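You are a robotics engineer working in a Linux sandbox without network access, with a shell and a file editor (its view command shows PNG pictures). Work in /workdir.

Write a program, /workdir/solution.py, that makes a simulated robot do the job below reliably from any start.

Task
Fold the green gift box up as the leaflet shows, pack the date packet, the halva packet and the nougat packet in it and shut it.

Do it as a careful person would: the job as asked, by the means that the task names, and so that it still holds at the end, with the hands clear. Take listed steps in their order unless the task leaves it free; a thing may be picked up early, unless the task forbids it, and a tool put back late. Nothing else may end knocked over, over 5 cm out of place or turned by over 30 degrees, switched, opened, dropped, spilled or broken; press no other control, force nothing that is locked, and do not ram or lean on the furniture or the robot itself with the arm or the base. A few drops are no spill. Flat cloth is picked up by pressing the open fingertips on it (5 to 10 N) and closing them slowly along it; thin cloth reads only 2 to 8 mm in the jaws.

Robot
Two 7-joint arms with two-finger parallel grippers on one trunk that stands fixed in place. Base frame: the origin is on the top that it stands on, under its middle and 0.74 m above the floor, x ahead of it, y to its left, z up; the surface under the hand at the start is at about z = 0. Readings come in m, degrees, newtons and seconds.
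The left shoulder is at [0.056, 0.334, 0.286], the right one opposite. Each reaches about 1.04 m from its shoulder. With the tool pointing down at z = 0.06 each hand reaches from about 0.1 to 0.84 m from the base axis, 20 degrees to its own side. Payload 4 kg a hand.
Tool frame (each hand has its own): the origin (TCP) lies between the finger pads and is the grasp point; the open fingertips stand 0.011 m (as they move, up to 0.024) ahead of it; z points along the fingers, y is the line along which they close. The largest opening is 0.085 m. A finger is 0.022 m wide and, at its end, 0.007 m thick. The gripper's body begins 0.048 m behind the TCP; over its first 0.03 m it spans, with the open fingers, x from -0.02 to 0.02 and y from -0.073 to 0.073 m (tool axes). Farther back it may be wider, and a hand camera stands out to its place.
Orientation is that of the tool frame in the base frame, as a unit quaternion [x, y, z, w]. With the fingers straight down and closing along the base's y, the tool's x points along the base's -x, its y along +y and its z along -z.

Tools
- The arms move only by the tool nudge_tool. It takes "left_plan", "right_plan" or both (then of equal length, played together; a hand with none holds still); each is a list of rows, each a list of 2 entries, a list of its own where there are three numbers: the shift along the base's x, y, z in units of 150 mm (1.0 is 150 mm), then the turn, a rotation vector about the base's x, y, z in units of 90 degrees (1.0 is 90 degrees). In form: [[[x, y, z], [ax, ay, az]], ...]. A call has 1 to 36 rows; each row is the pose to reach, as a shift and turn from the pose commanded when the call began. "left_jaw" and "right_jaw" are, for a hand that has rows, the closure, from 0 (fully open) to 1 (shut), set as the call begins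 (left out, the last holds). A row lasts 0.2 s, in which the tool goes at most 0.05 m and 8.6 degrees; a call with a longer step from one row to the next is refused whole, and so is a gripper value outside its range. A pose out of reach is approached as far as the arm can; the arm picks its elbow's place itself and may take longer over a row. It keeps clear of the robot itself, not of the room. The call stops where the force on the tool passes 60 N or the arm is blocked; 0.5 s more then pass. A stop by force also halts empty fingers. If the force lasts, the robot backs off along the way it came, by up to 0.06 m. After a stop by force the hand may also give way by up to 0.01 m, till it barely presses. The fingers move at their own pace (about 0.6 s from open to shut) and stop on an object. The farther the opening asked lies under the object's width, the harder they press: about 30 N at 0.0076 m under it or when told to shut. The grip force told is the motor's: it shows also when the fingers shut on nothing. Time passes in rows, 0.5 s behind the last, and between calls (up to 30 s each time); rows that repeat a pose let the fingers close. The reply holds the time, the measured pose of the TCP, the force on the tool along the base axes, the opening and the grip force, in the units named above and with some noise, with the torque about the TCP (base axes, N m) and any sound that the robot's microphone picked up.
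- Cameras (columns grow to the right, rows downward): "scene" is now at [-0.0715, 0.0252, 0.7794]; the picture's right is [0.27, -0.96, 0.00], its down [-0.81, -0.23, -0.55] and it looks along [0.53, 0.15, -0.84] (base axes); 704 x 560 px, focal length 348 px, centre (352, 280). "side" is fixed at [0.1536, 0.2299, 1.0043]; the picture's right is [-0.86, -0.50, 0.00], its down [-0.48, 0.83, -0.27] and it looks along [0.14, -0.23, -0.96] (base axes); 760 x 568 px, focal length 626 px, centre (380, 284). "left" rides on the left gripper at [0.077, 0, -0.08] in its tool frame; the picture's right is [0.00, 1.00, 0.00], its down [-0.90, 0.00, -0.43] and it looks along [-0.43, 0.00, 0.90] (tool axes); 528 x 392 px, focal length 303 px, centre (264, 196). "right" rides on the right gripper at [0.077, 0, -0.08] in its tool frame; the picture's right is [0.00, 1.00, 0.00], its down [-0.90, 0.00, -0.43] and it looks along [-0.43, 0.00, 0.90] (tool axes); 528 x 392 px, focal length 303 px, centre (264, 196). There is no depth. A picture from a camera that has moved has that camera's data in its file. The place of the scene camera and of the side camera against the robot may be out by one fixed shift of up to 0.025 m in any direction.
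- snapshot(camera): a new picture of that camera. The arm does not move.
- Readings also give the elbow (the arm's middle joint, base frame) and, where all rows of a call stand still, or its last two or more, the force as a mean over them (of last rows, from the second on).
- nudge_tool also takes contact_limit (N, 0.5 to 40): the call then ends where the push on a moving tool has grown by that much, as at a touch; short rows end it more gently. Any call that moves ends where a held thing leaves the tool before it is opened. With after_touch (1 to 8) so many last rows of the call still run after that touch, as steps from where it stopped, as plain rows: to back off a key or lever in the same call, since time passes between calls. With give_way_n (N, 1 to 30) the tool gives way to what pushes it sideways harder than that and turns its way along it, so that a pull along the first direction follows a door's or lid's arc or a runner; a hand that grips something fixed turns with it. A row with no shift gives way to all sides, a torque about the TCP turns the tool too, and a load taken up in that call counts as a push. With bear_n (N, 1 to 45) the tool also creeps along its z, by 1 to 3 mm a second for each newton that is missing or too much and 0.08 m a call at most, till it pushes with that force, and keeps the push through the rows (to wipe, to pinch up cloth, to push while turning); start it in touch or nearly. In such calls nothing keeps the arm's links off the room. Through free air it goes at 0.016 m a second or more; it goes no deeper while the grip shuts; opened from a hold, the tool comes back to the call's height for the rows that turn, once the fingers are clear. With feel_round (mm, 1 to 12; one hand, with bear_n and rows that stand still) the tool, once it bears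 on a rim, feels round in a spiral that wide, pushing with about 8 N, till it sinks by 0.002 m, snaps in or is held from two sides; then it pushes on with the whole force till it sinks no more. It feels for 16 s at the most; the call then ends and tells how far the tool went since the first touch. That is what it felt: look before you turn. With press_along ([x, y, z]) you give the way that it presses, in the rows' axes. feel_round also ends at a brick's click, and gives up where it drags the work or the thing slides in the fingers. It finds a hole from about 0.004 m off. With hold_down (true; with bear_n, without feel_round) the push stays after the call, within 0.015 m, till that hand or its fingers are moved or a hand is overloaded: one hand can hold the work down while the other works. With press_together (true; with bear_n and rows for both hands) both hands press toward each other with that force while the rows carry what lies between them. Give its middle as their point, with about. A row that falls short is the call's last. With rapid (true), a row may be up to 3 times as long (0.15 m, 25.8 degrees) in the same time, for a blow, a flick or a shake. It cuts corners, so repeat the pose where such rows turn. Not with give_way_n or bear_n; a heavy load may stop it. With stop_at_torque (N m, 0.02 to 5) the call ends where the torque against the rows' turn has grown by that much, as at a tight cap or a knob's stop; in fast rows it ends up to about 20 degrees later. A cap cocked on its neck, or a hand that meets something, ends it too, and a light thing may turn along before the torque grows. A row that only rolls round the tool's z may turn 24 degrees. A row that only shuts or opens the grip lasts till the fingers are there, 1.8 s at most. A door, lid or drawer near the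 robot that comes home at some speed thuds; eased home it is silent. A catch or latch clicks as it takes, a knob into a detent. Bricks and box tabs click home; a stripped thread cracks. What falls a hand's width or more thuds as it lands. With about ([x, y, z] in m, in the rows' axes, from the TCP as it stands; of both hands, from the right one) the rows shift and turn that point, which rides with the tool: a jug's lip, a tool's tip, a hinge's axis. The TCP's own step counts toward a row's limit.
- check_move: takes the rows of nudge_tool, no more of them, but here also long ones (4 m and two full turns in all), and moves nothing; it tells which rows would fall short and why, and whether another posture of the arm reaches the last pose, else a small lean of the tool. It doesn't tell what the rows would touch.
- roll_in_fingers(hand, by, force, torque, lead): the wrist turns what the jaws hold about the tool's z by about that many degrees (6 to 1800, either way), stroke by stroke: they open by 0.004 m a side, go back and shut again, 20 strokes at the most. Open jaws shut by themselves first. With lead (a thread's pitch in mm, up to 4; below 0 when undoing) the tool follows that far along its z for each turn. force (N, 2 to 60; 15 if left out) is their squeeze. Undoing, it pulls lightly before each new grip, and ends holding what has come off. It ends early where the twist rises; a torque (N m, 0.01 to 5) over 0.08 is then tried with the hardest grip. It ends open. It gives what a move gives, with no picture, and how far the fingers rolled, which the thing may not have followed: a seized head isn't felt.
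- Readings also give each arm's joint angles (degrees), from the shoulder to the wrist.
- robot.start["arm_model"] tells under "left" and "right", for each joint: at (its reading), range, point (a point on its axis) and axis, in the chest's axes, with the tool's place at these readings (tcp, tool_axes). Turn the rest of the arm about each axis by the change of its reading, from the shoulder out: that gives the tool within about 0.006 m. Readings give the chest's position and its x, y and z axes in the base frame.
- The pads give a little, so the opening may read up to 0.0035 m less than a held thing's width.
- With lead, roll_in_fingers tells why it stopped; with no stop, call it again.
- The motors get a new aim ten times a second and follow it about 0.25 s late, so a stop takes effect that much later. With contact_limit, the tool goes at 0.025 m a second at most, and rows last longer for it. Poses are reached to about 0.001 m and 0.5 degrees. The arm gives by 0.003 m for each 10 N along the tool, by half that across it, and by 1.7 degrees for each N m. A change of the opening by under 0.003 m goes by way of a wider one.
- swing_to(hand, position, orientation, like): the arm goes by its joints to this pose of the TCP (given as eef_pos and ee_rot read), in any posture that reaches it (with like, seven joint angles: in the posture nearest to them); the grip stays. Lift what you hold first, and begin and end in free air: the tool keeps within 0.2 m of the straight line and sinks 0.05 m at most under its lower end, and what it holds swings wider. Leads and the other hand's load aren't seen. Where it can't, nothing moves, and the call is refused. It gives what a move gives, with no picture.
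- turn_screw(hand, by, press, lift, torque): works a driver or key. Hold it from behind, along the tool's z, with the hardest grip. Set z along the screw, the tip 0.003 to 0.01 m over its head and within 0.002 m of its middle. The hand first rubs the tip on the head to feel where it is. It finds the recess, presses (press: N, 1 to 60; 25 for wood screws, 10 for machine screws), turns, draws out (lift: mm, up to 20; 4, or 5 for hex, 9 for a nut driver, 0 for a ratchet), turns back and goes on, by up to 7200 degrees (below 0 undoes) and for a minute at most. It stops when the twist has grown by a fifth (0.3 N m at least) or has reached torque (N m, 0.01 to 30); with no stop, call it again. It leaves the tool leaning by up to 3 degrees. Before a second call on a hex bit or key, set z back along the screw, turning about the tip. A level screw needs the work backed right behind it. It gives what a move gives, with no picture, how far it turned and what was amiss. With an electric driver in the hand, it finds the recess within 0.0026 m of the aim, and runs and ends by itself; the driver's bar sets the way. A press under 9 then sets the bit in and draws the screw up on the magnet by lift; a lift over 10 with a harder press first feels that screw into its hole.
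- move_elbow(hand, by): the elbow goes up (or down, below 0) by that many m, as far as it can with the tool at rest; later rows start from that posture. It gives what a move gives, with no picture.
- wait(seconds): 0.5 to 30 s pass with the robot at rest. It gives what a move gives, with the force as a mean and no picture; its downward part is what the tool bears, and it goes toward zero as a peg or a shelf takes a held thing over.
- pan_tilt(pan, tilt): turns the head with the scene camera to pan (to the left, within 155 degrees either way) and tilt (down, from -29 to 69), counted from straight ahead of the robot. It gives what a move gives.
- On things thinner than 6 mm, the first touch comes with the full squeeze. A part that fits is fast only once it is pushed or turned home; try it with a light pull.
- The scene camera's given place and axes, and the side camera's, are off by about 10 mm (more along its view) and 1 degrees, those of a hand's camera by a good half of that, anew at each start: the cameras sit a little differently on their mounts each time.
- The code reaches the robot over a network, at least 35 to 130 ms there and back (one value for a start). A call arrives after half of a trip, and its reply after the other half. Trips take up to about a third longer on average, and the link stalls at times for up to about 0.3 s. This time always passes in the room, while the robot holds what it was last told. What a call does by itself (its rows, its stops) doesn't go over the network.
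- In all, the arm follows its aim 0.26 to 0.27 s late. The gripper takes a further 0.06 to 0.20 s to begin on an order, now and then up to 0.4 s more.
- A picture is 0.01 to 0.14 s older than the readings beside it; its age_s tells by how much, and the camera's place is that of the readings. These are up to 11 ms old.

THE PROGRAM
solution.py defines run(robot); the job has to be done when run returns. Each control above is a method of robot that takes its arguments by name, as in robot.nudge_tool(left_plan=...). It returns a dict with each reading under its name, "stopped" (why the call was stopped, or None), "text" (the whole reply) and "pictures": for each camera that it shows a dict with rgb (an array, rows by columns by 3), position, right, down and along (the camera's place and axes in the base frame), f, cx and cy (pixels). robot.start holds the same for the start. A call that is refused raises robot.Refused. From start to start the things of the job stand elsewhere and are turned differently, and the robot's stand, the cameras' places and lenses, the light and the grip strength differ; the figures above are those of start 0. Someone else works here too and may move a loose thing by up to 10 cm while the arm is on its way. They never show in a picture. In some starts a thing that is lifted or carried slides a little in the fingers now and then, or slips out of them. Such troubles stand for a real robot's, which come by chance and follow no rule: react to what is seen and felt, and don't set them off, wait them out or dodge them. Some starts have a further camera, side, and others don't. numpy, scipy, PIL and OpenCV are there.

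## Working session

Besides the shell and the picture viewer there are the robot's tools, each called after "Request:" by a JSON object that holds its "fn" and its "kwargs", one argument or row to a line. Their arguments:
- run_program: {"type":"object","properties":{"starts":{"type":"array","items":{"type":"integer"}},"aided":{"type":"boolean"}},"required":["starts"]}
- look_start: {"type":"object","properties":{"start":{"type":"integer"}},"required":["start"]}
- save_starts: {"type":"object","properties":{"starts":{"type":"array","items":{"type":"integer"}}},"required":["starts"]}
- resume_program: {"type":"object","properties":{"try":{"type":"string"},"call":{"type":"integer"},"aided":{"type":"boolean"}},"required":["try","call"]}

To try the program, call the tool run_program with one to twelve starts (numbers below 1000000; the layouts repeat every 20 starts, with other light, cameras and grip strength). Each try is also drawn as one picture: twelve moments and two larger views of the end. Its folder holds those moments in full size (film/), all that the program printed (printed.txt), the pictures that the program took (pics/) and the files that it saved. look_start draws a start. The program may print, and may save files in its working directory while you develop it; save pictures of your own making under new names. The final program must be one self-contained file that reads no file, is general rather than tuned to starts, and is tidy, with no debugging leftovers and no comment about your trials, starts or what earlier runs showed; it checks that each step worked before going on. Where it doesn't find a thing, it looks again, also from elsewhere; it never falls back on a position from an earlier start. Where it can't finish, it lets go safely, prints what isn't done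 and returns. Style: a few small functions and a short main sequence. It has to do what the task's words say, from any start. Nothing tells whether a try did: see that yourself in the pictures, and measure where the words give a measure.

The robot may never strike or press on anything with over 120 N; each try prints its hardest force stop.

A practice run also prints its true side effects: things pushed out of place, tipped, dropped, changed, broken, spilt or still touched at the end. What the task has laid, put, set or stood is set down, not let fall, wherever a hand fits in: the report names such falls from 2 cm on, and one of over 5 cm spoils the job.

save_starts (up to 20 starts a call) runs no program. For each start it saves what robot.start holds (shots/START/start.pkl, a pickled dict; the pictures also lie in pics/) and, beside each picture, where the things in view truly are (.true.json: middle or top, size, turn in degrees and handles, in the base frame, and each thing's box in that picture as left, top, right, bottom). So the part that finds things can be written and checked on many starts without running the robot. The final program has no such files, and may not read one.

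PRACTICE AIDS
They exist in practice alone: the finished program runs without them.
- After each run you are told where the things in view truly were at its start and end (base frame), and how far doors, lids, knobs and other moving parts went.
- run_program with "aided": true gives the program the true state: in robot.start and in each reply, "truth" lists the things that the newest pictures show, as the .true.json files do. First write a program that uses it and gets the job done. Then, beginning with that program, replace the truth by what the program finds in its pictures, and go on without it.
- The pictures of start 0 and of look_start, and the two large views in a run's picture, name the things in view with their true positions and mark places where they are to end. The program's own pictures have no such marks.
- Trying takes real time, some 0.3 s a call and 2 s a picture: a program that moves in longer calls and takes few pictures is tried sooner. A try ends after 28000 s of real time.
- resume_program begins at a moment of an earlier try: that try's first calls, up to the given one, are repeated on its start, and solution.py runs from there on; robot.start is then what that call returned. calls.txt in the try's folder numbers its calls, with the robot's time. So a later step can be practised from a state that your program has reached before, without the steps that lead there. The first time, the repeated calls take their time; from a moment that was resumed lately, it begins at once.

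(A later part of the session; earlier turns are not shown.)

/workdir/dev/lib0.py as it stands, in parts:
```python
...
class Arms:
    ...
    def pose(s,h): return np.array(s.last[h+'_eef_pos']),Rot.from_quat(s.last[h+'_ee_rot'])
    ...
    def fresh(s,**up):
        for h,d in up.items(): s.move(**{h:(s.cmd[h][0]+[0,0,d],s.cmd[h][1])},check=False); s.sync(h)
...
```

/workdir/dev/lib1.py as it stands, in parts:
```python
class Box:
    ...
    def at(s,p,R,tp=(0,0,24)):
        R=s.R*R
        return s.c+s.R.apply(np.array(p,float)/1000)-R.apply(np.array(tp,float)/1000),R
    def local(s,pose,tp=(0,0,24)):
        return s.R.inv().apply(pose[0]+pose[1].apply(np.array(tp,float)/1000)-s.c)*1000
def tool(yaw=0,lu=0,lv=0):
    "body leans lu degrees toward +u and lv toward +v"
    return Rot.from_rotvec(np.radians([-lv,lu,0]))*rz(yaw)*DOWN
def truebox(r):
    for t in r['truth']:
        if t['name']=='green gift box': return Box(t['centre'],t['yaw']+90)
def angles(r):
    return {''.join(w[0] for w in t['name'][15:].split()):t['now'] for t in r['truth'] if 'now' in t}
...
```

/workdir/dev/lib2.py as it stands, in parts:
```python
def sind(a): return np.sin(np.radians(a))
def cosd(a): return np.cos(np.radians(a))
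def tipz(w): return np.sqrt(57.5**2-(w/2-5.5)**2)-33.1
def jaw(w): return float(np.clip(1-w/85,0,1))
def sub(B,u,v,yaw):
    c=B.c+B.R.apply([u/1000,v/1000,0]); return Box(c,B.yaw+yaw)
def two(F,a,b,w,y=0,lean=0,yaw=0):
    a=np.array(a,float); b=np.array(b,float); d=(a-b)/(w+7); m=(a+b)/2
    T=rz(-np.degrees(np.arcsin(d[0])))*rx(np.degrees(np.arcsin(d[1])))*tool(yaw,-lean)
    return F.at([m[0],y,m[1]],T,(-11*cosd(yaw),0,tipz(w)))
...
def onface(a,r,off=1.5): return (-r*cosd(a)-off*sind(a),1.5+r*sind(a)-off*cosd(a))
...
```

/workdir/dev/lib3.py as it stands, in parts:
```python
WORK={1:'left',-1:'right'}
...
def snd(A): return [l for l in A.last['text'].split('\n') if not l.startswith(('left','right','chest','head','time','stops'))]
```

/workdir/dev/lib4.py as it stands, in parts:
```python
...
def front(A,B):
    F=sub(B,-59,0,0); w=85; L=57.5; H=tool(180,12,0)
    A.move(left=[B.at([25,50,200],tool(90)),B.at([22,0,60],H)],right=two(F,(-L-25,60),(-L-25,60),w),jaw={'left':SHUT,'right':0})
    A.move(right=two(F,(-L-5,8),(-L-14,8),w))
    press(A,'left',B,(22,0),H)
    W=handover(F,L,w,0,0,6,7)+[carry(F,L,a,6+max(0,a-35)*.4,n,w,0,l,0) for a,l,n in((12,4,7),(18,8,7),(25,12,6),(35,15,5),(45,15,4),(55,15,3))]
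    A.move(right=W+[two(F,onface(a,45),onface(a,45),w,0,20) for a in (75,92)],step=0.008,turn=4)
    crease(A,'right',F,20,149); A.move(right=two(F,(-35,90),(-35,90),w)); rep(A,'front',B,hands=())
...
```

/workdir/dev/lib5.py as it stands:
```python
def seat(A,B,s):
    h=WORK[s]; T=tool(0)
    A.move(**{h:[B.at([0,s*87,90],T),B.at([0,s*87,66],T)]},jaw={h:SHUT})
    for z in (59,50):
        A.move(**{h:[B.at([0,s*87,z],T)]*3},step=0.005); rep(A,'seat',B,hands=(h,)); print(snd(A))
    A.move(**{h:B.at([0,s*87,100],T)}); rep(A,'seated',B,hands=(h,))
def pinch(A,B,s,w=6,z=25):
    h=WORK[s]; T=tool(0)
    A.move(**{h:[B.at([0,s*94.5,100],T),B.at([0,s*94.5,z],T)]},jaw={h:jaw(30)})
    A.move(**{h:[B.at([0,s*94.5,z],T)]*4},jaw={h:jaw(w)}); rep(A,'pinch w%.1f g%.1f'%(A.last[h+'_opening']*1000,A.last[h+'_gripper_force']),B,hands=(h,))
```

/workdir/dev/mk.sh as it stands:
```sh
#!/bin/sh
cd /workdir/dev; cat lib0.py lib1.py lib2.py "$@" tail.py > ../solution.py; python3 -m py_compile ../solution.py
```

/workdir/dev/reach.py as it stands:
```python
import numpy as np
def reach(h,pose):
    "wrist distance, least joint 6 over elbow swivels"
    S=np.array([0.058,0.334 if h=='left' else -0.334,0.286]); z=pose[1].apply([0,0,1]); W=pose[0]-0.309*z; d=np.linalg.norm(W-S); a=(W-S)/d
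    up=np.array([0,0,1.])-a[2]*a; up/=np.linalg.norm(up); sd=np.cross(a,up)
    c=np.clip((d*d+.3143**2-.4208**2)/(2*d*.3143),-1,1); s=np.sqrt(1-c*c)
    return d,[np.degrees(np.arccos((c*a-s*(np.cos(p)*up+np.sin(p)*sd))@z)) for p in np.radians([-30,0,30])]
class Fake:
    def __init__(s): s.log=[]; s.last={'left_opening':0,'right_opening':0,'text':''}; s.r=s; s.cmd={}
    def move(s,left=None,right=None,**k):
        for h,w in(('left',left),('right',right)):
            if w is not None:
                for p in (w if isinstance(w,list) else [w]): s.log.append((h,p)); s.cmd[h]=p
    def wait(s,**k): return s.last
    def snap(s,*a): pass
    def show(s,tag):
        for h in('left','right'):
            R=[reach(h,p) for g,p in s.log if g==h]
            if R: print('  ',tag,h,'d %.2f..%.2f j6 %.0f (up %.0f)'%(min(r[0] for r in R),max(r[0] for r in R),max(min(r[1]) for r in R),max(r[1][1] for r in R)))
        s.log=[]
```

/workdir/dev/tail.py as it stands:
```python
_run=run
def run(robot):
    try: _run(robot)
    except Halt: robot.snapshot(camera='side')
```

```bash
cd /workdir/dev; cat > lib6.py <<'E'
V=np.array([0,1.,0])
def lidf(e): return np.array([64,0,59.3]),np.array([cosd(e),0,sind(e)]),np.array([-sind(e),0,cosd(e)])
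def jaws(B,tip,b,n,w,cam,side=1):
    z=-b/np.linalg.norm(b); x=np.cross(n,z); x/=np.linalg.norm(x); x*=np.sign(x@cam); y=np.cross(z,x)
    return B.at(tip,Rot.from_matrix(np.c_[x,y,z]),(0,side*np.sign(y@n)*w/2,tipz(w)))
def wing(A,B,s,top=128,wait=8):
    h=WORK[s]; M=lambda W,**k:A.move(**{h:W},**k); R=lambda t:rep(A,t+' w%.1f'%(A.last[h+'_opening']*1000),B,hands=(h,))
    def P(e,th,r,w=0,out=0):
        O,d,n=lidf(e); f=cosd(th)*s*V+sind(th)*n; m=cosd(th)*n-sind(th)*s*V; b=cosd(40)*f+sind(40)*d
        return jaws(B,O+66*d+87*s*V+r*f+out*b,b,m,w,d,0)
    def S(e,th,r,w,out=0,side=1):
        O,d,n=lidf(e); b=cosd(40)*s*V+sind(40)*d
        return jaws(B,O+68*d+(87+r*cosd(th)+1.5*sind(th))*s*V+(r*sind(th)-1.5*cosd(th)-7*(0<th<85))*n+out*b,b,n,w,d,side)
    M([B.at([60,s*180,230],tool(y)) for y in ((45,90) if s>0 else (90,180,250))]+[P(48,0,24,60,70),P(48,0,24,60)],jaw={h:jaw(60)}); R('around')
    M([P(48,0,24)]*4,jaw={h:1}); R('pinched')
    M([P(48-10*k,top*k,24) for k in np.linspace(0,1,10)]); R('folded')
    M([P(38+8*k,top+(66-top)*k,24) for k in np.linspace(0,1,5)]); R('back')
    M([P(46,66,24)]*3,jaw={h:jaw(30)}); M([P(46,66,24,0,55),P(42,30,24,0,80)]); R('free')
    r=38; w=r+4; e1=60
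    M([S(34,66,r-4,w,50),S(34,66,r-4,w)],jaw={h:jaw(w)}); R('behind')
    M([S(46,66,r-4,w),S(54,70,r-3,w),S(e1,78,r,w),S(e1,90,r,w),S(e1,105,r,w)],step=0.02); R('105')
    for th in (120,135,150,165,178):
        w=r*sind(th)-1.5*cosd(th)+1.5-2
        M([S(e1,th,r,w)]*2,jaw={h:jaw(w)},step=0.01); R('%d'%th)
    A.last=A.r.wait(seconds=wait); R('held')
    for w in (30,62): M([S(e1,180,r,w,0,-1)]*2,jaw={h:jaw(w)},step=0.008)
    M([S(e1,180,20,w,0,-1),S(48,180,20,w,0,-1),S(48,180,20,w,90,-1)],step=0.02); R('free')
def flap1(A,B,h,v=-20,top=115,e1=22):
    def P(e,th,r,w=0):
        O,d,n=lidf(e); _,f,m=lidf(e+th); return jaws(B,O+114.5*d+r*f+v*V,f,m,w,-V,0)
    def K(e,gap=0,up=0):
        O,d,n=lidf(e); _,f,m=lidf(78); return jaws(B,O+165*d-(24-up)*f-gap*m+v*V,f,m,60,-V,-1)
    M=lambda W,**k:A.move(**{h:W},**k); R=lambda t:rep(A,t+' w%.1f'%(A.last[h+'_opening']*1000),B,hands=(h,))
    M([K(48,12,70),K(48,12),K(55),K(65),K(74)],jaw={h:jaw(60)}); R('around')
    for w in (40,20,0):
        O,d,n=lidf(74); _,f,m=lidf(78); M([jaws(B,O+114.5*d+26*f+1.5*(w>0)*-m+v*V,f,m,w,-V,-1)]*2,jaw={h:jaw(w)},step=0.005)
    M([P(74,4,26)]*2); R('pinched')
    M([P(74+(e1-74)*k,4+(top-4)*k,26) for k in np.linspace(0,1,9)]); R('folded')
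    M([P(e1+(48-e1)*k,top+(52-top)*k,26) for k in np.linspace(0,1,5)]); R('back')
    M([P(48,52,26)]*3,jaw={h:jaw(40)}); M(P(48,52,70)); R('free')
def shut(A,B,h,g,v=-20,w=40):
    M=lambda W,**k:A.move(**{h:W},**k); R=lambda t:(rep(A,t+' w%.1f'%(A.last[h+'_opening']*1000),B,hands=(h,)),print(snd(A)) if snd(A) else 0)
    def P(e,th,r,out=0):
        O,d,n=lidf(e); _,b,N=lidf(78)
        return jaws(B,O+(114.5+r*cosd(th)+1.5*sind(th))*d+v*V+(r*sind(th)-1.5*cosd(th))*n-7*(th<85)*N+out*b,b,N,w,-V)
    def C(e,psi,th=112,w=w,a=None):
        O,d,n=lidf(e); _,b,N=lidf(e-psi); r=(w*cosd(psi)-2)/sind(th); a=a or w*sind(psi)-r*cosd(th)-1.5
        return jaws(B,O+(114.5-a)*d-1.5*n+v*V,b,N,w,-V,-1)
    M([P(36,52,35,65),P(36,52,35)],jaw={h:jaw(w)}); R('behind')
    M([P(48,52,35),P(60,57,35),P(72,64,35),P(78,75,37),P(78,90,37),C(78,0)],step=0.02); R('112')
    M([C(90,6),C(102,12)],step=0.02); R('102')
    p=B.local(A.pose(g)); T=B.R.inv()*A.cmd[g][1]
    A.move(**{g:[A.cmd[g]]*2},jaw={g:jaw(24)}); A.move(**{g:[B.at([p[0]-10,p[1],75],T),B.at([p[0]-10,p[1]*2.2,120],T)]}); R('let go')
    for e,psi in ((112,17),(120,21),(128,25),(140,31),(152,36),(158,38),(162,38)): M([C(e,psi)],step=0.01); R('%d'%e)
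    A.snap('side')
    for w2 in (55,70): M([C(162,38,w=w2,a=34)]*2,jaw={h:jaw(w2)},step=0.005)
    for e in (170,176,181): M([C(e,e-120,w=70,a=34)],step=0.01); R('%d'%e)
    A.last=A.r.wait(seconds=3); M([C(e,e-120,w=70,a=34) for e in (170,150,125)],step=0.01); R('off'); A.last=A.r.wait(seconds=5); rep(A,'end',B,cam='side')
def pinch(A,B,s,u=0,w=2,z=25,lean=0):
    h=WORK[s]; T=tool(0,lean)
    A.move(**{h:[B.at([u,s*94.5,100],T),B.at([u,s*94.5,z],T)]},jaw={h:jaw(30)})
    A.move(**{h:[B.at([u,s*94.5,z],T)]*4},jaw={h:jaw(w)}); rep(A,'pinch w%.1f g%.1f'%(A.last[h+'_opening']*1000,A.last[h+'_gripper_force']),B,hands=(h,))
def unpinch(A,B,s):
    h=WORK[s]; p=B.local(A.pose(h)); T=B.R.inv()*A.cmd[h][1]
    A.move(**{h:[A.cmd[h]]*2},jaw={h:jaw(26)}); A.move(**{h:[B.at([p[0],p[1],100],T),B.at([p[0],s*180,200],tool(0))]})
E
cat > e20.py <<'E'
def run(robot):
    A=Arms(robot); A.fresh(left=.06); B=Box((0.33,0.04),0)
    A.move(right=B.at([0,-94.5,25],tool(0)),left=B.at([60,150,220],tool(0)),step=0.02,turn=4,jaw={'right':jaw(2)}); rep(A,'moved',B,cam='side')
    wing(A,B,1); A.snap('side')
    A.move(left=[B.at([100,180,230],tool(90)),B.at([-30,130,160],tool(0))]); pinch(A,B,1,u=-35); unpinch(A,B,-1)
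    wing(A,B,-1); A.snap('side')
    A.move(right=[B.at([100,-180,250],tool(y)) for y in (250,170,90)])
    flap1(A,B,'right'); A.snap('side'); shut(A,B,'right','left')
E
./mk.sh lib3.py lib4.py lib5.py lib6.py e20.py
cat > dry.py <<'E'
import sys
exec(''.join(open('lib%d.py'%i).read() for i in range(7)))
from reach import *
rep=lambda *a,**k:None
Fake.pose=lambda s,h:s.cmd[h]
Fake.snap=lambda *a:0
for c,y in(((.33,.04),0),((.33,.18),0)):
    B=Box(c,y); A=Fake(); A.last.update(left_gripper_force=0); print(c,y)
    wing(A,B,1); A.show('wing'); wing(A,B,-1); A.show('wing'); pinch(A,B,1,u=-35); flap1(A,B,'right'); A.show('flap1'); shut(A,B,'right','left'); A.show('shut')
E
python3 dry.py
```

```text
(0.33, 0.04) 0
   wing left d 0.39..0.60 j6 91 (up 102)
   wing right d 0.42..0.63 j6 92 (up 97)
   flap1 left d 0.32..0.34 j6 36 (up 36)
   flap1 right d 0.40..0.67 j6 95 (up 95)
['']
['']
['']
['']
['']
['']
['']
['']
['']
['']
['']
['']
['']
['']
['']
   shut left d 0.29..0.33 j6 37 (up 37)
   shut right d 0.36..0.70 j6 100 (up 100)
(0.33, 0.18) 0
   wing left d 0.38..0.64 j6 106 (up 113)
   wing right d 0.47..0.74 j6 127 (up 127)
   flap1 left d 0.25..0.29 j6 32 (up 32)
   flap1 right d 0.53..0.76 j6 119 (up 119)
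['']
['']
['']
['']
['']
['']
['']
['']
['']
['']
['']
['']
['']
['']
['']
   shut left d 0.25..0.29 j6 37 (up 37)
   shut right d 0.50..0.78 j6 118 (up 118)
```

Request:
{"fn": "resume_program", "kwargs": {
  "try": "030_start0",
  "call": 107,
  "aided": true
}}

```text
start 0: the program ran to its end; ended at 291 s after 28 calls; force stops 0; side effects: gift box left side is still touched; gift box left inner is still touched; picture: runs/033_start0/film.png
truly, at the start (base frame, m): green gift box middle [0.296, 0.107, 0.002], turned -93.0 degrees; date packet middle [0.484, 0.315, 0.011], turned 0.0 degrees; green gift box inside top [0.3, 0.107, 0.003], turned -93.0 degrees; halva packet middle [0.55, -0.092, 0.01], turned -25.0 degrees; nougat packet middle [0.166, -0.127, 0.01], turned -169.0 degrees; brass thumb nut middle [0.495, -0.205, 0.007], turned 0.0 degrees; green gift box right lid wing middle [0.466, -0.01, 0.002], turned to 0.0 degrees (shut 90.0, open 0.0); tea glass middle [0.42, -0.28, 0.038], turned 0.0 degrees; green gift box right back ear middle [0.376, -0.018, 0.002], turned to 0.0 degrees (shut 90.0, open 0.0); wooden handle bar middle [0.335, -0.2, 0.007], turned 0.0 degrees; tea glass middle [0.5, -0.285, 0.038], turned 0.0 degrees; green gift box right inner wall middle [0.286, -0.084, 0.002], turned to 0.0 degrees (shut 90.0, open 0.0); green gift box right wall top middle [0.287, -0.053, 0.002], turned to 0.0 degrees (shut 90.0, open 0.0); green gift box left lid wing middle [0.477, 0.206, 0.002], turned to 0.0 degrees (shut 90.0, open 0.0); green gift box right outer wall middle [0.289, -0.02, 0.002], turned to -0.0 degrees (shut 90.0, open 0.0); green gift box left back ear middle [0.388, 0.223, 0.002], turned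 to 0.0 degrees (shut 90.0, open 0.0)
truly, at the end (base frame, m): green gift box middle [0.331, 0.037, 0.002], turned -90.0 degrees; date packet middle [0.484, 0.315, 0.011], turned 0.0 degrees; green gift box inside top [0.335, 0.037, 0.003], turned -90.0 degrees; halva packet middle [0.55, -0.092, 0.01], turned -25.0 degrees; nougat packet middle [0.166, -0.127, 0.01], turned -169.0 degrees; green gift box left front ear middle [0.297, 0.133, 0.03], turned to 89.5 degrees (shut 90.0, open 0.0); green gift box left wall top middle [0.331, 0.132, 0.059], turned to 93.8 degrees (shut 90.0, open 0.0); green gift box left outer wall middle [0.331, 0.136, 0.031], turned to 89.8 degrees (shut 90.0, open 0.0); green gift box left inner wall middle [0.331, 0.129, 0.031], turned to 86.7 degrees (shut 90.0, open 0.0); green gift box left back ear middle [0.367, 0.132, 0.031], turned to 89.5 degrees (shut 90.0, open 0.0); green gift box front wall middle [0.271, 0.038, 0.03], turned to 87.4 degrees (shut 90.0, open 0.0); green gift box back wall middle [0.392, 0.037, 0.031], turned to 85.4 degrees (shut 90.0, open 0.0); green gift box left lid wing middle [0.417, 0.119, 0.117], turned to 102.9 degrees (shut 90.0, open 0.0); green gift box right lid wing middle [0.433, -0.071, 0.104], turned to -0.0 degrees (shut 90.0, open 0.0); green gift box lid middle [0.432, 0.037, 0.103], turned to -36.1 degrees (shut 90.0, open 0.0); green gift box right inner wall middle [0.331, -0.054, 0.031], turned to 92.8 degrees (shut 90.0, open 0.0)
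truly, parts that move: green gift box right lid wing turns from 90 (shut) to 0 (open) degrees: 0 at the start, 0 to 0 on the way, -0 at the end; green gift box right back ear turns from 90 (shut) to 0 (open) degrees: 0 at the start, 0 to 0 on the way, 0 at the end; green gift box right inner wall turns from 90 (shut) to 0 (open) degrees: 0 at the start, 0 to 92.8 on the way, 92.8 at the end; green gift box right wall top turns from 90 (shut) to 0 (open) degrees: 0 at the start, 0 to 88.2 on the way, 86.5 at the end; green gift box left lid wing turns from 90 (shut) to 0 (open) degrees: 0 at the start, 0 to 172 on the way, 102.9 at the end; green gift box right outer wall turns from 90 (shut) to 0 (open) degrees: -0 at the start, -0 to 90.4 on the way, 89.5 at the end; green gift box left back ear turns from 90 (shut) to 0 (open) degrees: 0 at the start, 0 to 89.5 on the way, 89.5 at the end; green gift box right front ear turns from 90 (shut) to 0 (open) degrees: 89.5 at the start, 89.5 to 90 on the way, 89.5 at the end
236 moved | bw=85 fw=87 l=-40 liw=85 rfe=90 riw=92 row=90 rwt=88 | box [0 1 3] 0 t0 l(60.7,149.3,219.6) F(0.2,0.5,-0.7) r(-0.0,-93.9,24.5) F(-0.3,0.4,0.0)
241 around w60.7 | lwt=94 | box [0 1 3] 0 t0 l(106.5,104.9,104.8) F(0.3,0.2,0.1)
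242 pinched w3.2 | l=-38 | box [1 1 3] 0 t1 l(108.5,108.9,108.3) F(-0.8,-0.6,0.5)
247 folded w3.2 | l=-48 llw=128 | box [ 0 -1  4] 0 t1 l(106.2,72.0,115.9) F(0.2,3.1,0.1)
249 back w3.2 | l=-40 llw=66 | box [0 1 3] 0 t0 l(96.2,96.1,121.3) F(1.8,1.3,-0.6)
253 free w30.2 | llw=65 | box [0 1 2] 0 t0 l(124.6,160.2,169.4) F(-0.4,-0.5,0.8)
255 behind w42.1 | llw=67 | box [0 1 2] 0 t0 l(119.1,99.1,98.0) F(0.1,-0.6,0.5)
257 105 w42.1 | l=-29 llw=113 | box [1 1 4] 0 t1 l(84.8,75.6,123.4) F(0.0,2.3,-0.8)
258 120 w33.9 | l=-27 llw=127 | box [1 1 5] 0 t1 l(84.7,67.7,124.9) F(0.8,1.9,0.9)
259 135 w26.4 | llw=143 | box [1 1 5] 0 t1 l(86.9,59.9,123.2) F(0.1,2.9,0.3)
260 150 w19.8 | llw=155 | box [1 1 5] -1 t1 l(91.2,54.0,121.8) F(0.6,2.8,0.4)
261 165 w10.4 | llw=170 | box [1 1 5] -1 t1 l(94.6,50.3,120.6) F(1.4,1.4,-0.2)
262 178 w8.9 | llw=172 | box [2 0 4] -1 t1 l(97.6,48.9,118.0) F(-1.3,3.1,2.2)
271 held w8.9 |  | box [2 0 4] -1 t1 l(97.6,48.9,117.9) F(-0.8,2.5,1.1)
276 free w61.4 | l=-36 llw=103 | box [0 1 3] 0 t0 l(123.6,130.9,170.9) F(-0.3,-0.2,1.2)
284 pinch w9.4 g22.4 | lfe=90 low=90 | box [1 0 2] 0 t0 l(-33.1,94.8,24.2) F(-0.1,1.8,0.2)
OFF right 51 ['right hand out of reach, approached as far as the arm can: row 14 (row 14: joint 6, 7 at its end (1 is at the shoulder); short by 0.001 m and 7.0 degrees)', "right joints allow a turn about the tool's z of: [360.0, 0.0]"]
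```

```bash
cd /workdir/dev; sed -i 's/for y in ((45,90) if s>0 else (90,180,250))/for y in (45*s,90*s)/; s/,-V,/,V,/g; s/,-V)/,V)/g; s/v=-20/v=-35/g' lib6.py; grep -n ',V[,)]' lib6.py | cut -c1-60; tail -8 ../runs/033_start0/calls.txt
cat > e21.py <<'E'
def run(robot):
    A=Arms(robot); A.fresh(right=.01); B=Box((0.33,0.04),0)
    wing(A,B,-1); A.snap('side')
    A.move(right=[B.at([100,-180,250],tool(-90))])
    flap1(A,B,'right'); A.snap('side'); shut(A,B,'right','left')
E
sed -i "s/def snd(A): return \[l for l in A.last\['text'\].split('\\\\n') if not/def snd(A): return [l for l in A.last['text'].split('\\\\n') if l and not/" lib3.py; grep -n 'def snd' lib3.py; ./mk.sh lib3.py lib4.py lib5.py lib6.py e21.py
```

```text
30:        O,d,n=lidf(e); _,f,m=lidf(e+th); return jaws(B,O+
32:        O,d,n=lidf(e); _,f,m=lidf(78); return jaws(B,O+16
36:        O,d,n=lidf(74); _,f,m=lidf(78); M([jaws(B,O+114.5
45:        return jaws(B,O+(114.5+r*cosd(th)+1.5*sind(th))*d
48:        return jaws(B,O+(114.5-a)*d-1.5*n+v*V,b,N,w,V,-1)
128 276.0 s snapshot
129 280.9 s nudge_tool
130 282.3 s nudge_tool
131 284.1 s nudge_tool
132 286.1 s nudge_tool
133 287.7 s nudge_tool
134 291.2 s nudge_tool
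135 291.3 s snapshot
43:def snd(A): return [l for l in A.last['text'].split('\n') if l and not l.startswith(('left','right','chest','head','time','stops'))]
```

Request:
{"fn": "resume_program", "kwargs": {
  "try": "033_start0",
  "call": 133,
  "aided": true
}}

```text
start 0: the program ran to its end; ended at 382 s after 53 calls; force stops 0; side effects: none; picture: runs/034_start0/film.png
truly, at the start (base frame, m): green gift box middle [0.296, 0.107, 0.002], turned -93.0 degrees; date packet middle [0.484, 0.315, 0.011], turned 0.0 degrees; green gift box inside top [0.3, 0.107, 0.003], turned -93.0 degrees; halva packet middle [0.55, -0.092, 0.01], turned -25.0 degrees; nougat packet middle [0.166, -0.127, 0.01], turned -169.0 degrees; brass thumb nut middle [0.495, -0.205, 0.007], turned 0.0 degrees; green gift box right lid wing middle [0.466, -0.01, 0.002], turned to 0.0 degrees (shut 90.0, open 0.0); tea glass middle [0.42, -0.28, 0.038], turned 0.0 degrees; green gift box right back ear middle [0.376, -0.018, 0.002], turned to 0.0 degrees (shut 90.0, open 0.0); wooden handle bar middle [0.335, -0.2, 0.007], turned 0.0 degrees; tea glass middle [0.5, -0.285, 0.038], turned 0.0 degrees; green gift box right inner wall middle [0.286, -0.084, 0.002], turned to 0.0 degrees (shut 90.0, open 0.0); green gift box right wall top middle [0.287, -0.053, 0.002], turned to 0.0 degrees (shut 90.0, open 0.0); green gift box left lid wing middle [0.477, 0.206, 0.002], turned to 0.0 degrees (shut 90.0, open 0.0); green gift box right outer wall middle [0.289, -0.02, 0.002], turned to -0.0 degrees (shut 90.0, open 0.0); green gift box left back ear middle [0.388, 0.223, 0.002], turned to 0.0 degrees (shut 90.0, open 0.0)
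truly, at the end (base frame, m): green gift box middle [0.337, 0.035, 0.002], turned -90.0 degrees; date packet middle [0.484, 0.315, 0.011], turned 0.0 degrees; green gift box inside top [0.341, 0.035, 0.003], turned -90.0 degrees; halva packet middle [0.55, -0.092, 0.01], turned -25.0 degrees; nougat packet middle [0.166, -0.127, 0.01], turned -169.0 degrees; green gift box lid middle [0.342, 0.035, 0.061], turned to 92.1 degrees (shut 90.0, open 0.0); green gift box right wall top middle [0.337, -0.06, 0.06], turned to 86.6 degrees (shut 90.0, open 0.0); green gift box tuck flap middle [0.283, 0.035, 0.037], turned to 86.3 degrees (shut 90.0, open 0.0); green gift box front wall middle [0.277, 0.035, 0.03], turned to 87.2 degrees (shut 90.0, open 0.0); green gift box right inner wall middle [0.337, -0.056, 0.031], turned to 92.7 degrees (shut 90.0, open 0.0); green gift box right outer wall middle [0.337, -0.064, 0.031], turned to 89.5 degrees (shut 90.0, open 0.0); green gift box back wall middle [0.398, 0.035, 0.031], turned to 86.1 degrees (shut 90.0, open 0.0); green gift box left lid wing middle [0.34, 0.117, 0.04], turned to 102.6 degrees (shut 90.0, open 0.0); green gift box left wall top middle [0.337, 0.13, 0.059], turned to 92.2 degrees (shut 90.0, open 0.0); green gift box left inner wall middle [0.337, 0.126, 0.031], turned to 87.1 degrees (shut 90.0, open 0.0); green gift box left front ear middle [0.303, 0.13, 0.03], turned to 89.5 degrees (shut 90.0, open 0.0)
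truly, parts that move: green gift box right lid wing turns from 90 (shut) to 0 (open) degrees: 0 at the start, -0.2 to 172 on the way, 102.7 at the end; green gift box right back ear turns from 90 (shut) to 0 (open) degrees: 0 at the start, 0 to 0 on the way, 0 at the end; green gift box right inner wall turns from 90 (shut) to 0 (open) degrees: 0 at the start, 0 to 92.7 on the way, 92.7 at the end; green gift box right wall top turns from 90 (shut) to 0 (open) degrees: 0 at the start, 0 to 88.2 on the way, 86.6 at the end; green gift box left lid wing turns from 90 (shut) to 0 (open) degrees: 0 at the start, 0 to 172 on the way, 102.6 at the end; green gift box right outer wall turns from 90 (shut) to 0 (open) degrees: -0 at the start, -0 to 90.4 on the way, 89.5 at the end; green gift box left back ear turns from 90 (shut) to 0 (open) degrees: 0 at the start, 0 to 0 on the way, 0 at the end; green gift box right front ear turns from 90 (shut) to 0 (open) degrees: 89.5 at the start, 89.5 to 90 on the way, 89.5 at the end
 1 -2  2] 0 t0 r(118.5,-101.4,99.9) F(-0.5,-0.8,-0.6)
309 105 w42.0 | l=-27 rlw=112 | box [ 1 -2  3] 0 t1 r(83.9,-77.9,128.7) F(1.0,-0.5,0.7)
310 120 w32.9 | l=-26 rlw=126 | box [ 1 -2  3] 0 t1 r(85.0,-70.8,128.1) F(1.1,-1.4,1.4)
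312 135 w27.5 | rlw=139 | box [ 1 -2  4] 0 t1 r(87.4,-63.3,128.3) F(1.0,-2.8,0.6)
313 150 w20.3 | rlw=155 | box [ 1 -2  4] 0 t1 r(90.2,-56.4,126.2) F(0.6,-2.2,-0.3)
315 165 w11.2 | rlw=168 | box [ 1 -2  4] 0 t1 r(93.9,-52.3,123.8) F(0.2,-0.5,-0.7)
316 178 w8.3 | rlw=172 | box [ 2 -2  3] 1 t1 r(97.5,-50.8,121.6) F(0.6,-2.4,-0.3)
324 held w8.3 |  | box [ 2 -2  3] 1 t1 r(97.8,-50.8,121.8) F(0.0,-2.4,0.4)
329 free w62.5 | l=-35 rlw=103 | box [ 0 -2  2] 0 t0 r(121.9,-133.6,173.7) F(0.5,0.4,-0.1)
335 around w60.9 | l=-12 | box [ 0 -3  2] 0 t0 r(75.0,-35.3,198.5) F(-0.5,-0.4,0.3)
340 pinched w3.4 | tf=4 | box [ 0 -2  2] 0 t0 r(102.0,-34.8,197.2) F(0.3,0.4,0.2)
343 folded w3.4 | l=-63 tf=114 | box [ 1 -4  2] 0 t0 r(151.2,-35.3,122.2) F(-2.6,1.7,1.6)
345 back w3.4 | l=-38 tf=53 | box [ 0 -3  2] -1 t0 r(137.5,-36.6,171.7) F(-0.7,2.3,-0.1)
348 free w39.8 | l=-35 | box [ 0 -3  2] 0 t0 r(129.6,-35.0,214.8) F(1.2,0.5,1.1)
350 behind w39.8 |  | box [ 0 -3  2] 0 t0 r(186.2,-36.1,154.8) F(-0.8,-0.5,1.2)
352 112 w39.8 | l=-1 tf=106 | box [ 0 -2  2] 0 t0 r(67.4,-35.4,162.6) F(0.3,0.4,3.6)
354 102 w41.6 | l=12 tf=111 | box [-3 -3  2] -1 t0 r(29.2,-36.4,152.0) F(3.3,-1.7,4.1)
357 let go w41.0 | l=14 | box [-3 -4  2] -1 t0 r(26.6,-36.0,151.5) F(-0.2,-0.3,2.0)
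358 112 w41.0 | l=24 | box [-2 -4  2] 0 t0 r(12.5,-36.1,142.4) F(-0.6,0.4,2.0)
360 120 w41.0 | l=32 tf=109 | box [-1 -4  2] 0 t0 r(3.2,-35.7,134.8) F(1.1,0.6,1.9)
360 128 w41.3 | l=40 | box [ 0 -4  2] 0 t0 r(-5.4,-35.7,125.1) F(-0.1,1.5,2.2)
362 140 w41.3 | l=54 tf=103 | box [ 4 -4  2] 0 t0 r(-15.7,-36.7,108.1) F(0.9,0.2,1.8)
363 152 w41.3 | l=66 tf=97 | box [ 8 -4  2] 0 t0 r(-22.7,-36.2,90.7) F(-1.1,0.1,0.6)
364 158 w40.3 | l=72 tf=95 | box [ 9 -3  2] 0 t0 r(-25.0,-35.3,82.0) F(0.4,1.6,1.7)
365 162 w40.3 | l=76 | box [11 -4  2] 0 t0 r(-25.5,-35.6,75.0) F(1.1,1.0,1.7)
368 170 w71.2 | l=82 tf=93 | box [ 7 -4  2] 0 t0 r(-42.3,-35.7,53.6) F(0.5,0.8,2.0)
369 176 w70.7 | l=88 tf=90 | box [ 6 -4  2] 0 t0 r(-43.6,-35.4,44.7) F(0.6,-0.8,1.6)
370 181 w70.7 | l=92 tf=86 | box [ 7 -5  2] 0 t0 r(-43.9,-35.9,38.1) F(-0.2,0.7,0.9)
376 off w70.7 |  | box [ 7 -5  2] 0 t0 r(-5.8,-35.6,103.8) F(-0.6,-0.6,0.1)
382 end |  | box [ 7 -5  2] 0 t0 l(-46.3,204.5,121.4) F(-0.1,0.0,-0.0) r(-6.0,-35.6,103.7) F(0.1,-0.1,0.1)
```

View /workdir/runs/034_start0/film.png

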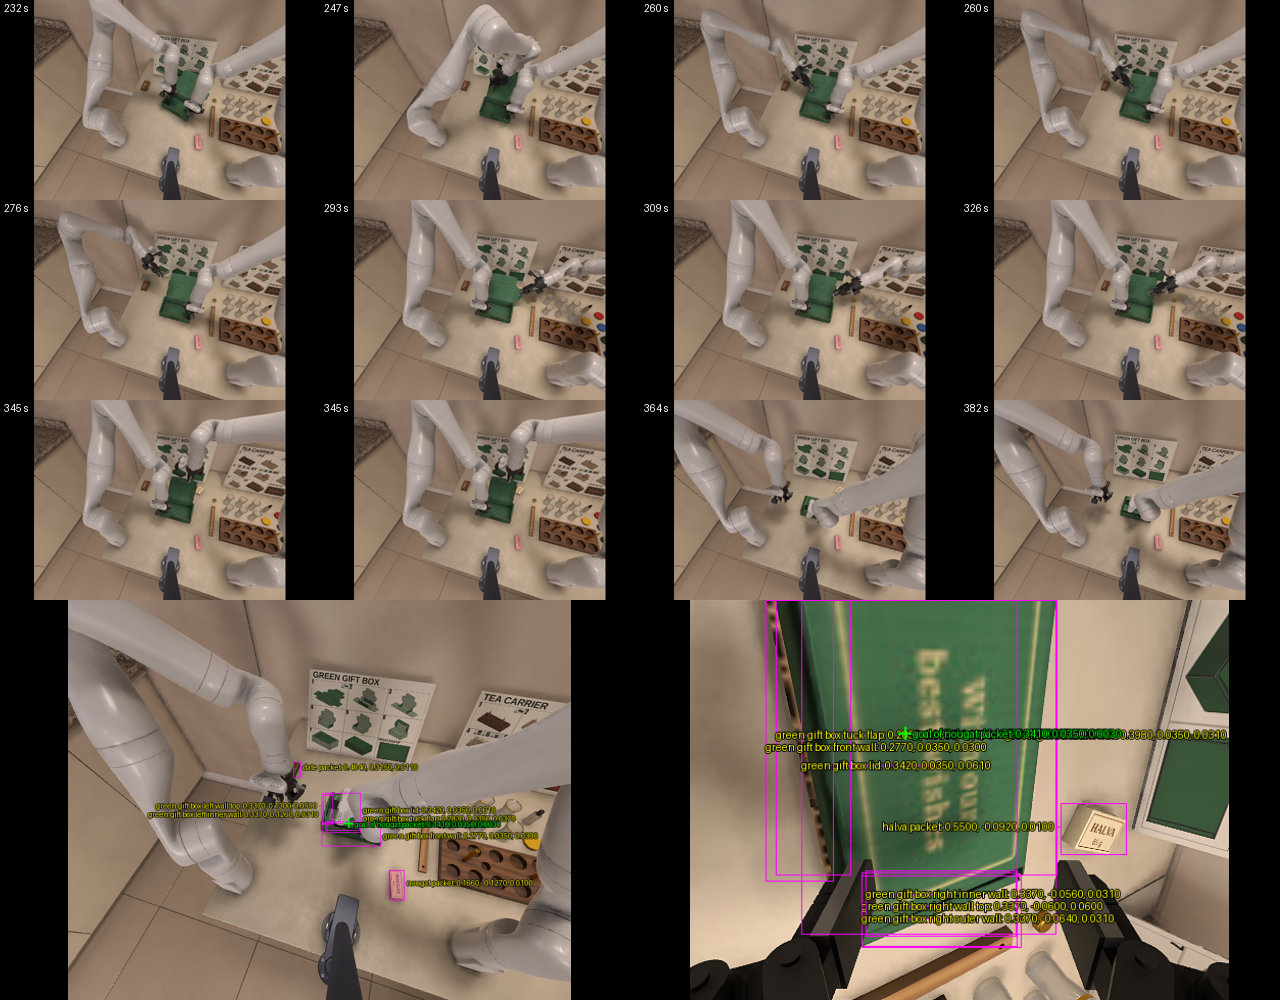

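```bash
cd /workdir/dev; cat > e22.py <<'E'
def run(robot):
    A=Arms(robot); B=truebox(robot.start)
    front(A,B)
    F=sub(B,-59,0,0); w=85
    Q=lambda a,l=20:two(F,onface(a,45),onface(a,45),w,0,l)
    A.move(right=[two(F,(-35,50),(-35,50),w,0,30)]+[Q(a) for a in (90,110,130,150,160)],step=0.02); rep(A,'again',B,hands=())
    A.last=robot.wait(seconds=30); rep(A,'held',B,hands=('right',))
    A.move(right=[Q(150),Q(130),Q(110,25),Q(90,30),Q(70,40)],step=0.03); rep(A,'rest',B,hands=())
    A.last=robot.wait(seconds=20); rep(A,'later',B,hands=()); print(angles(A.last)['fw'])
E
./mk.sh lib3.py lib4.py e22.py
```

```text
(no output)
```

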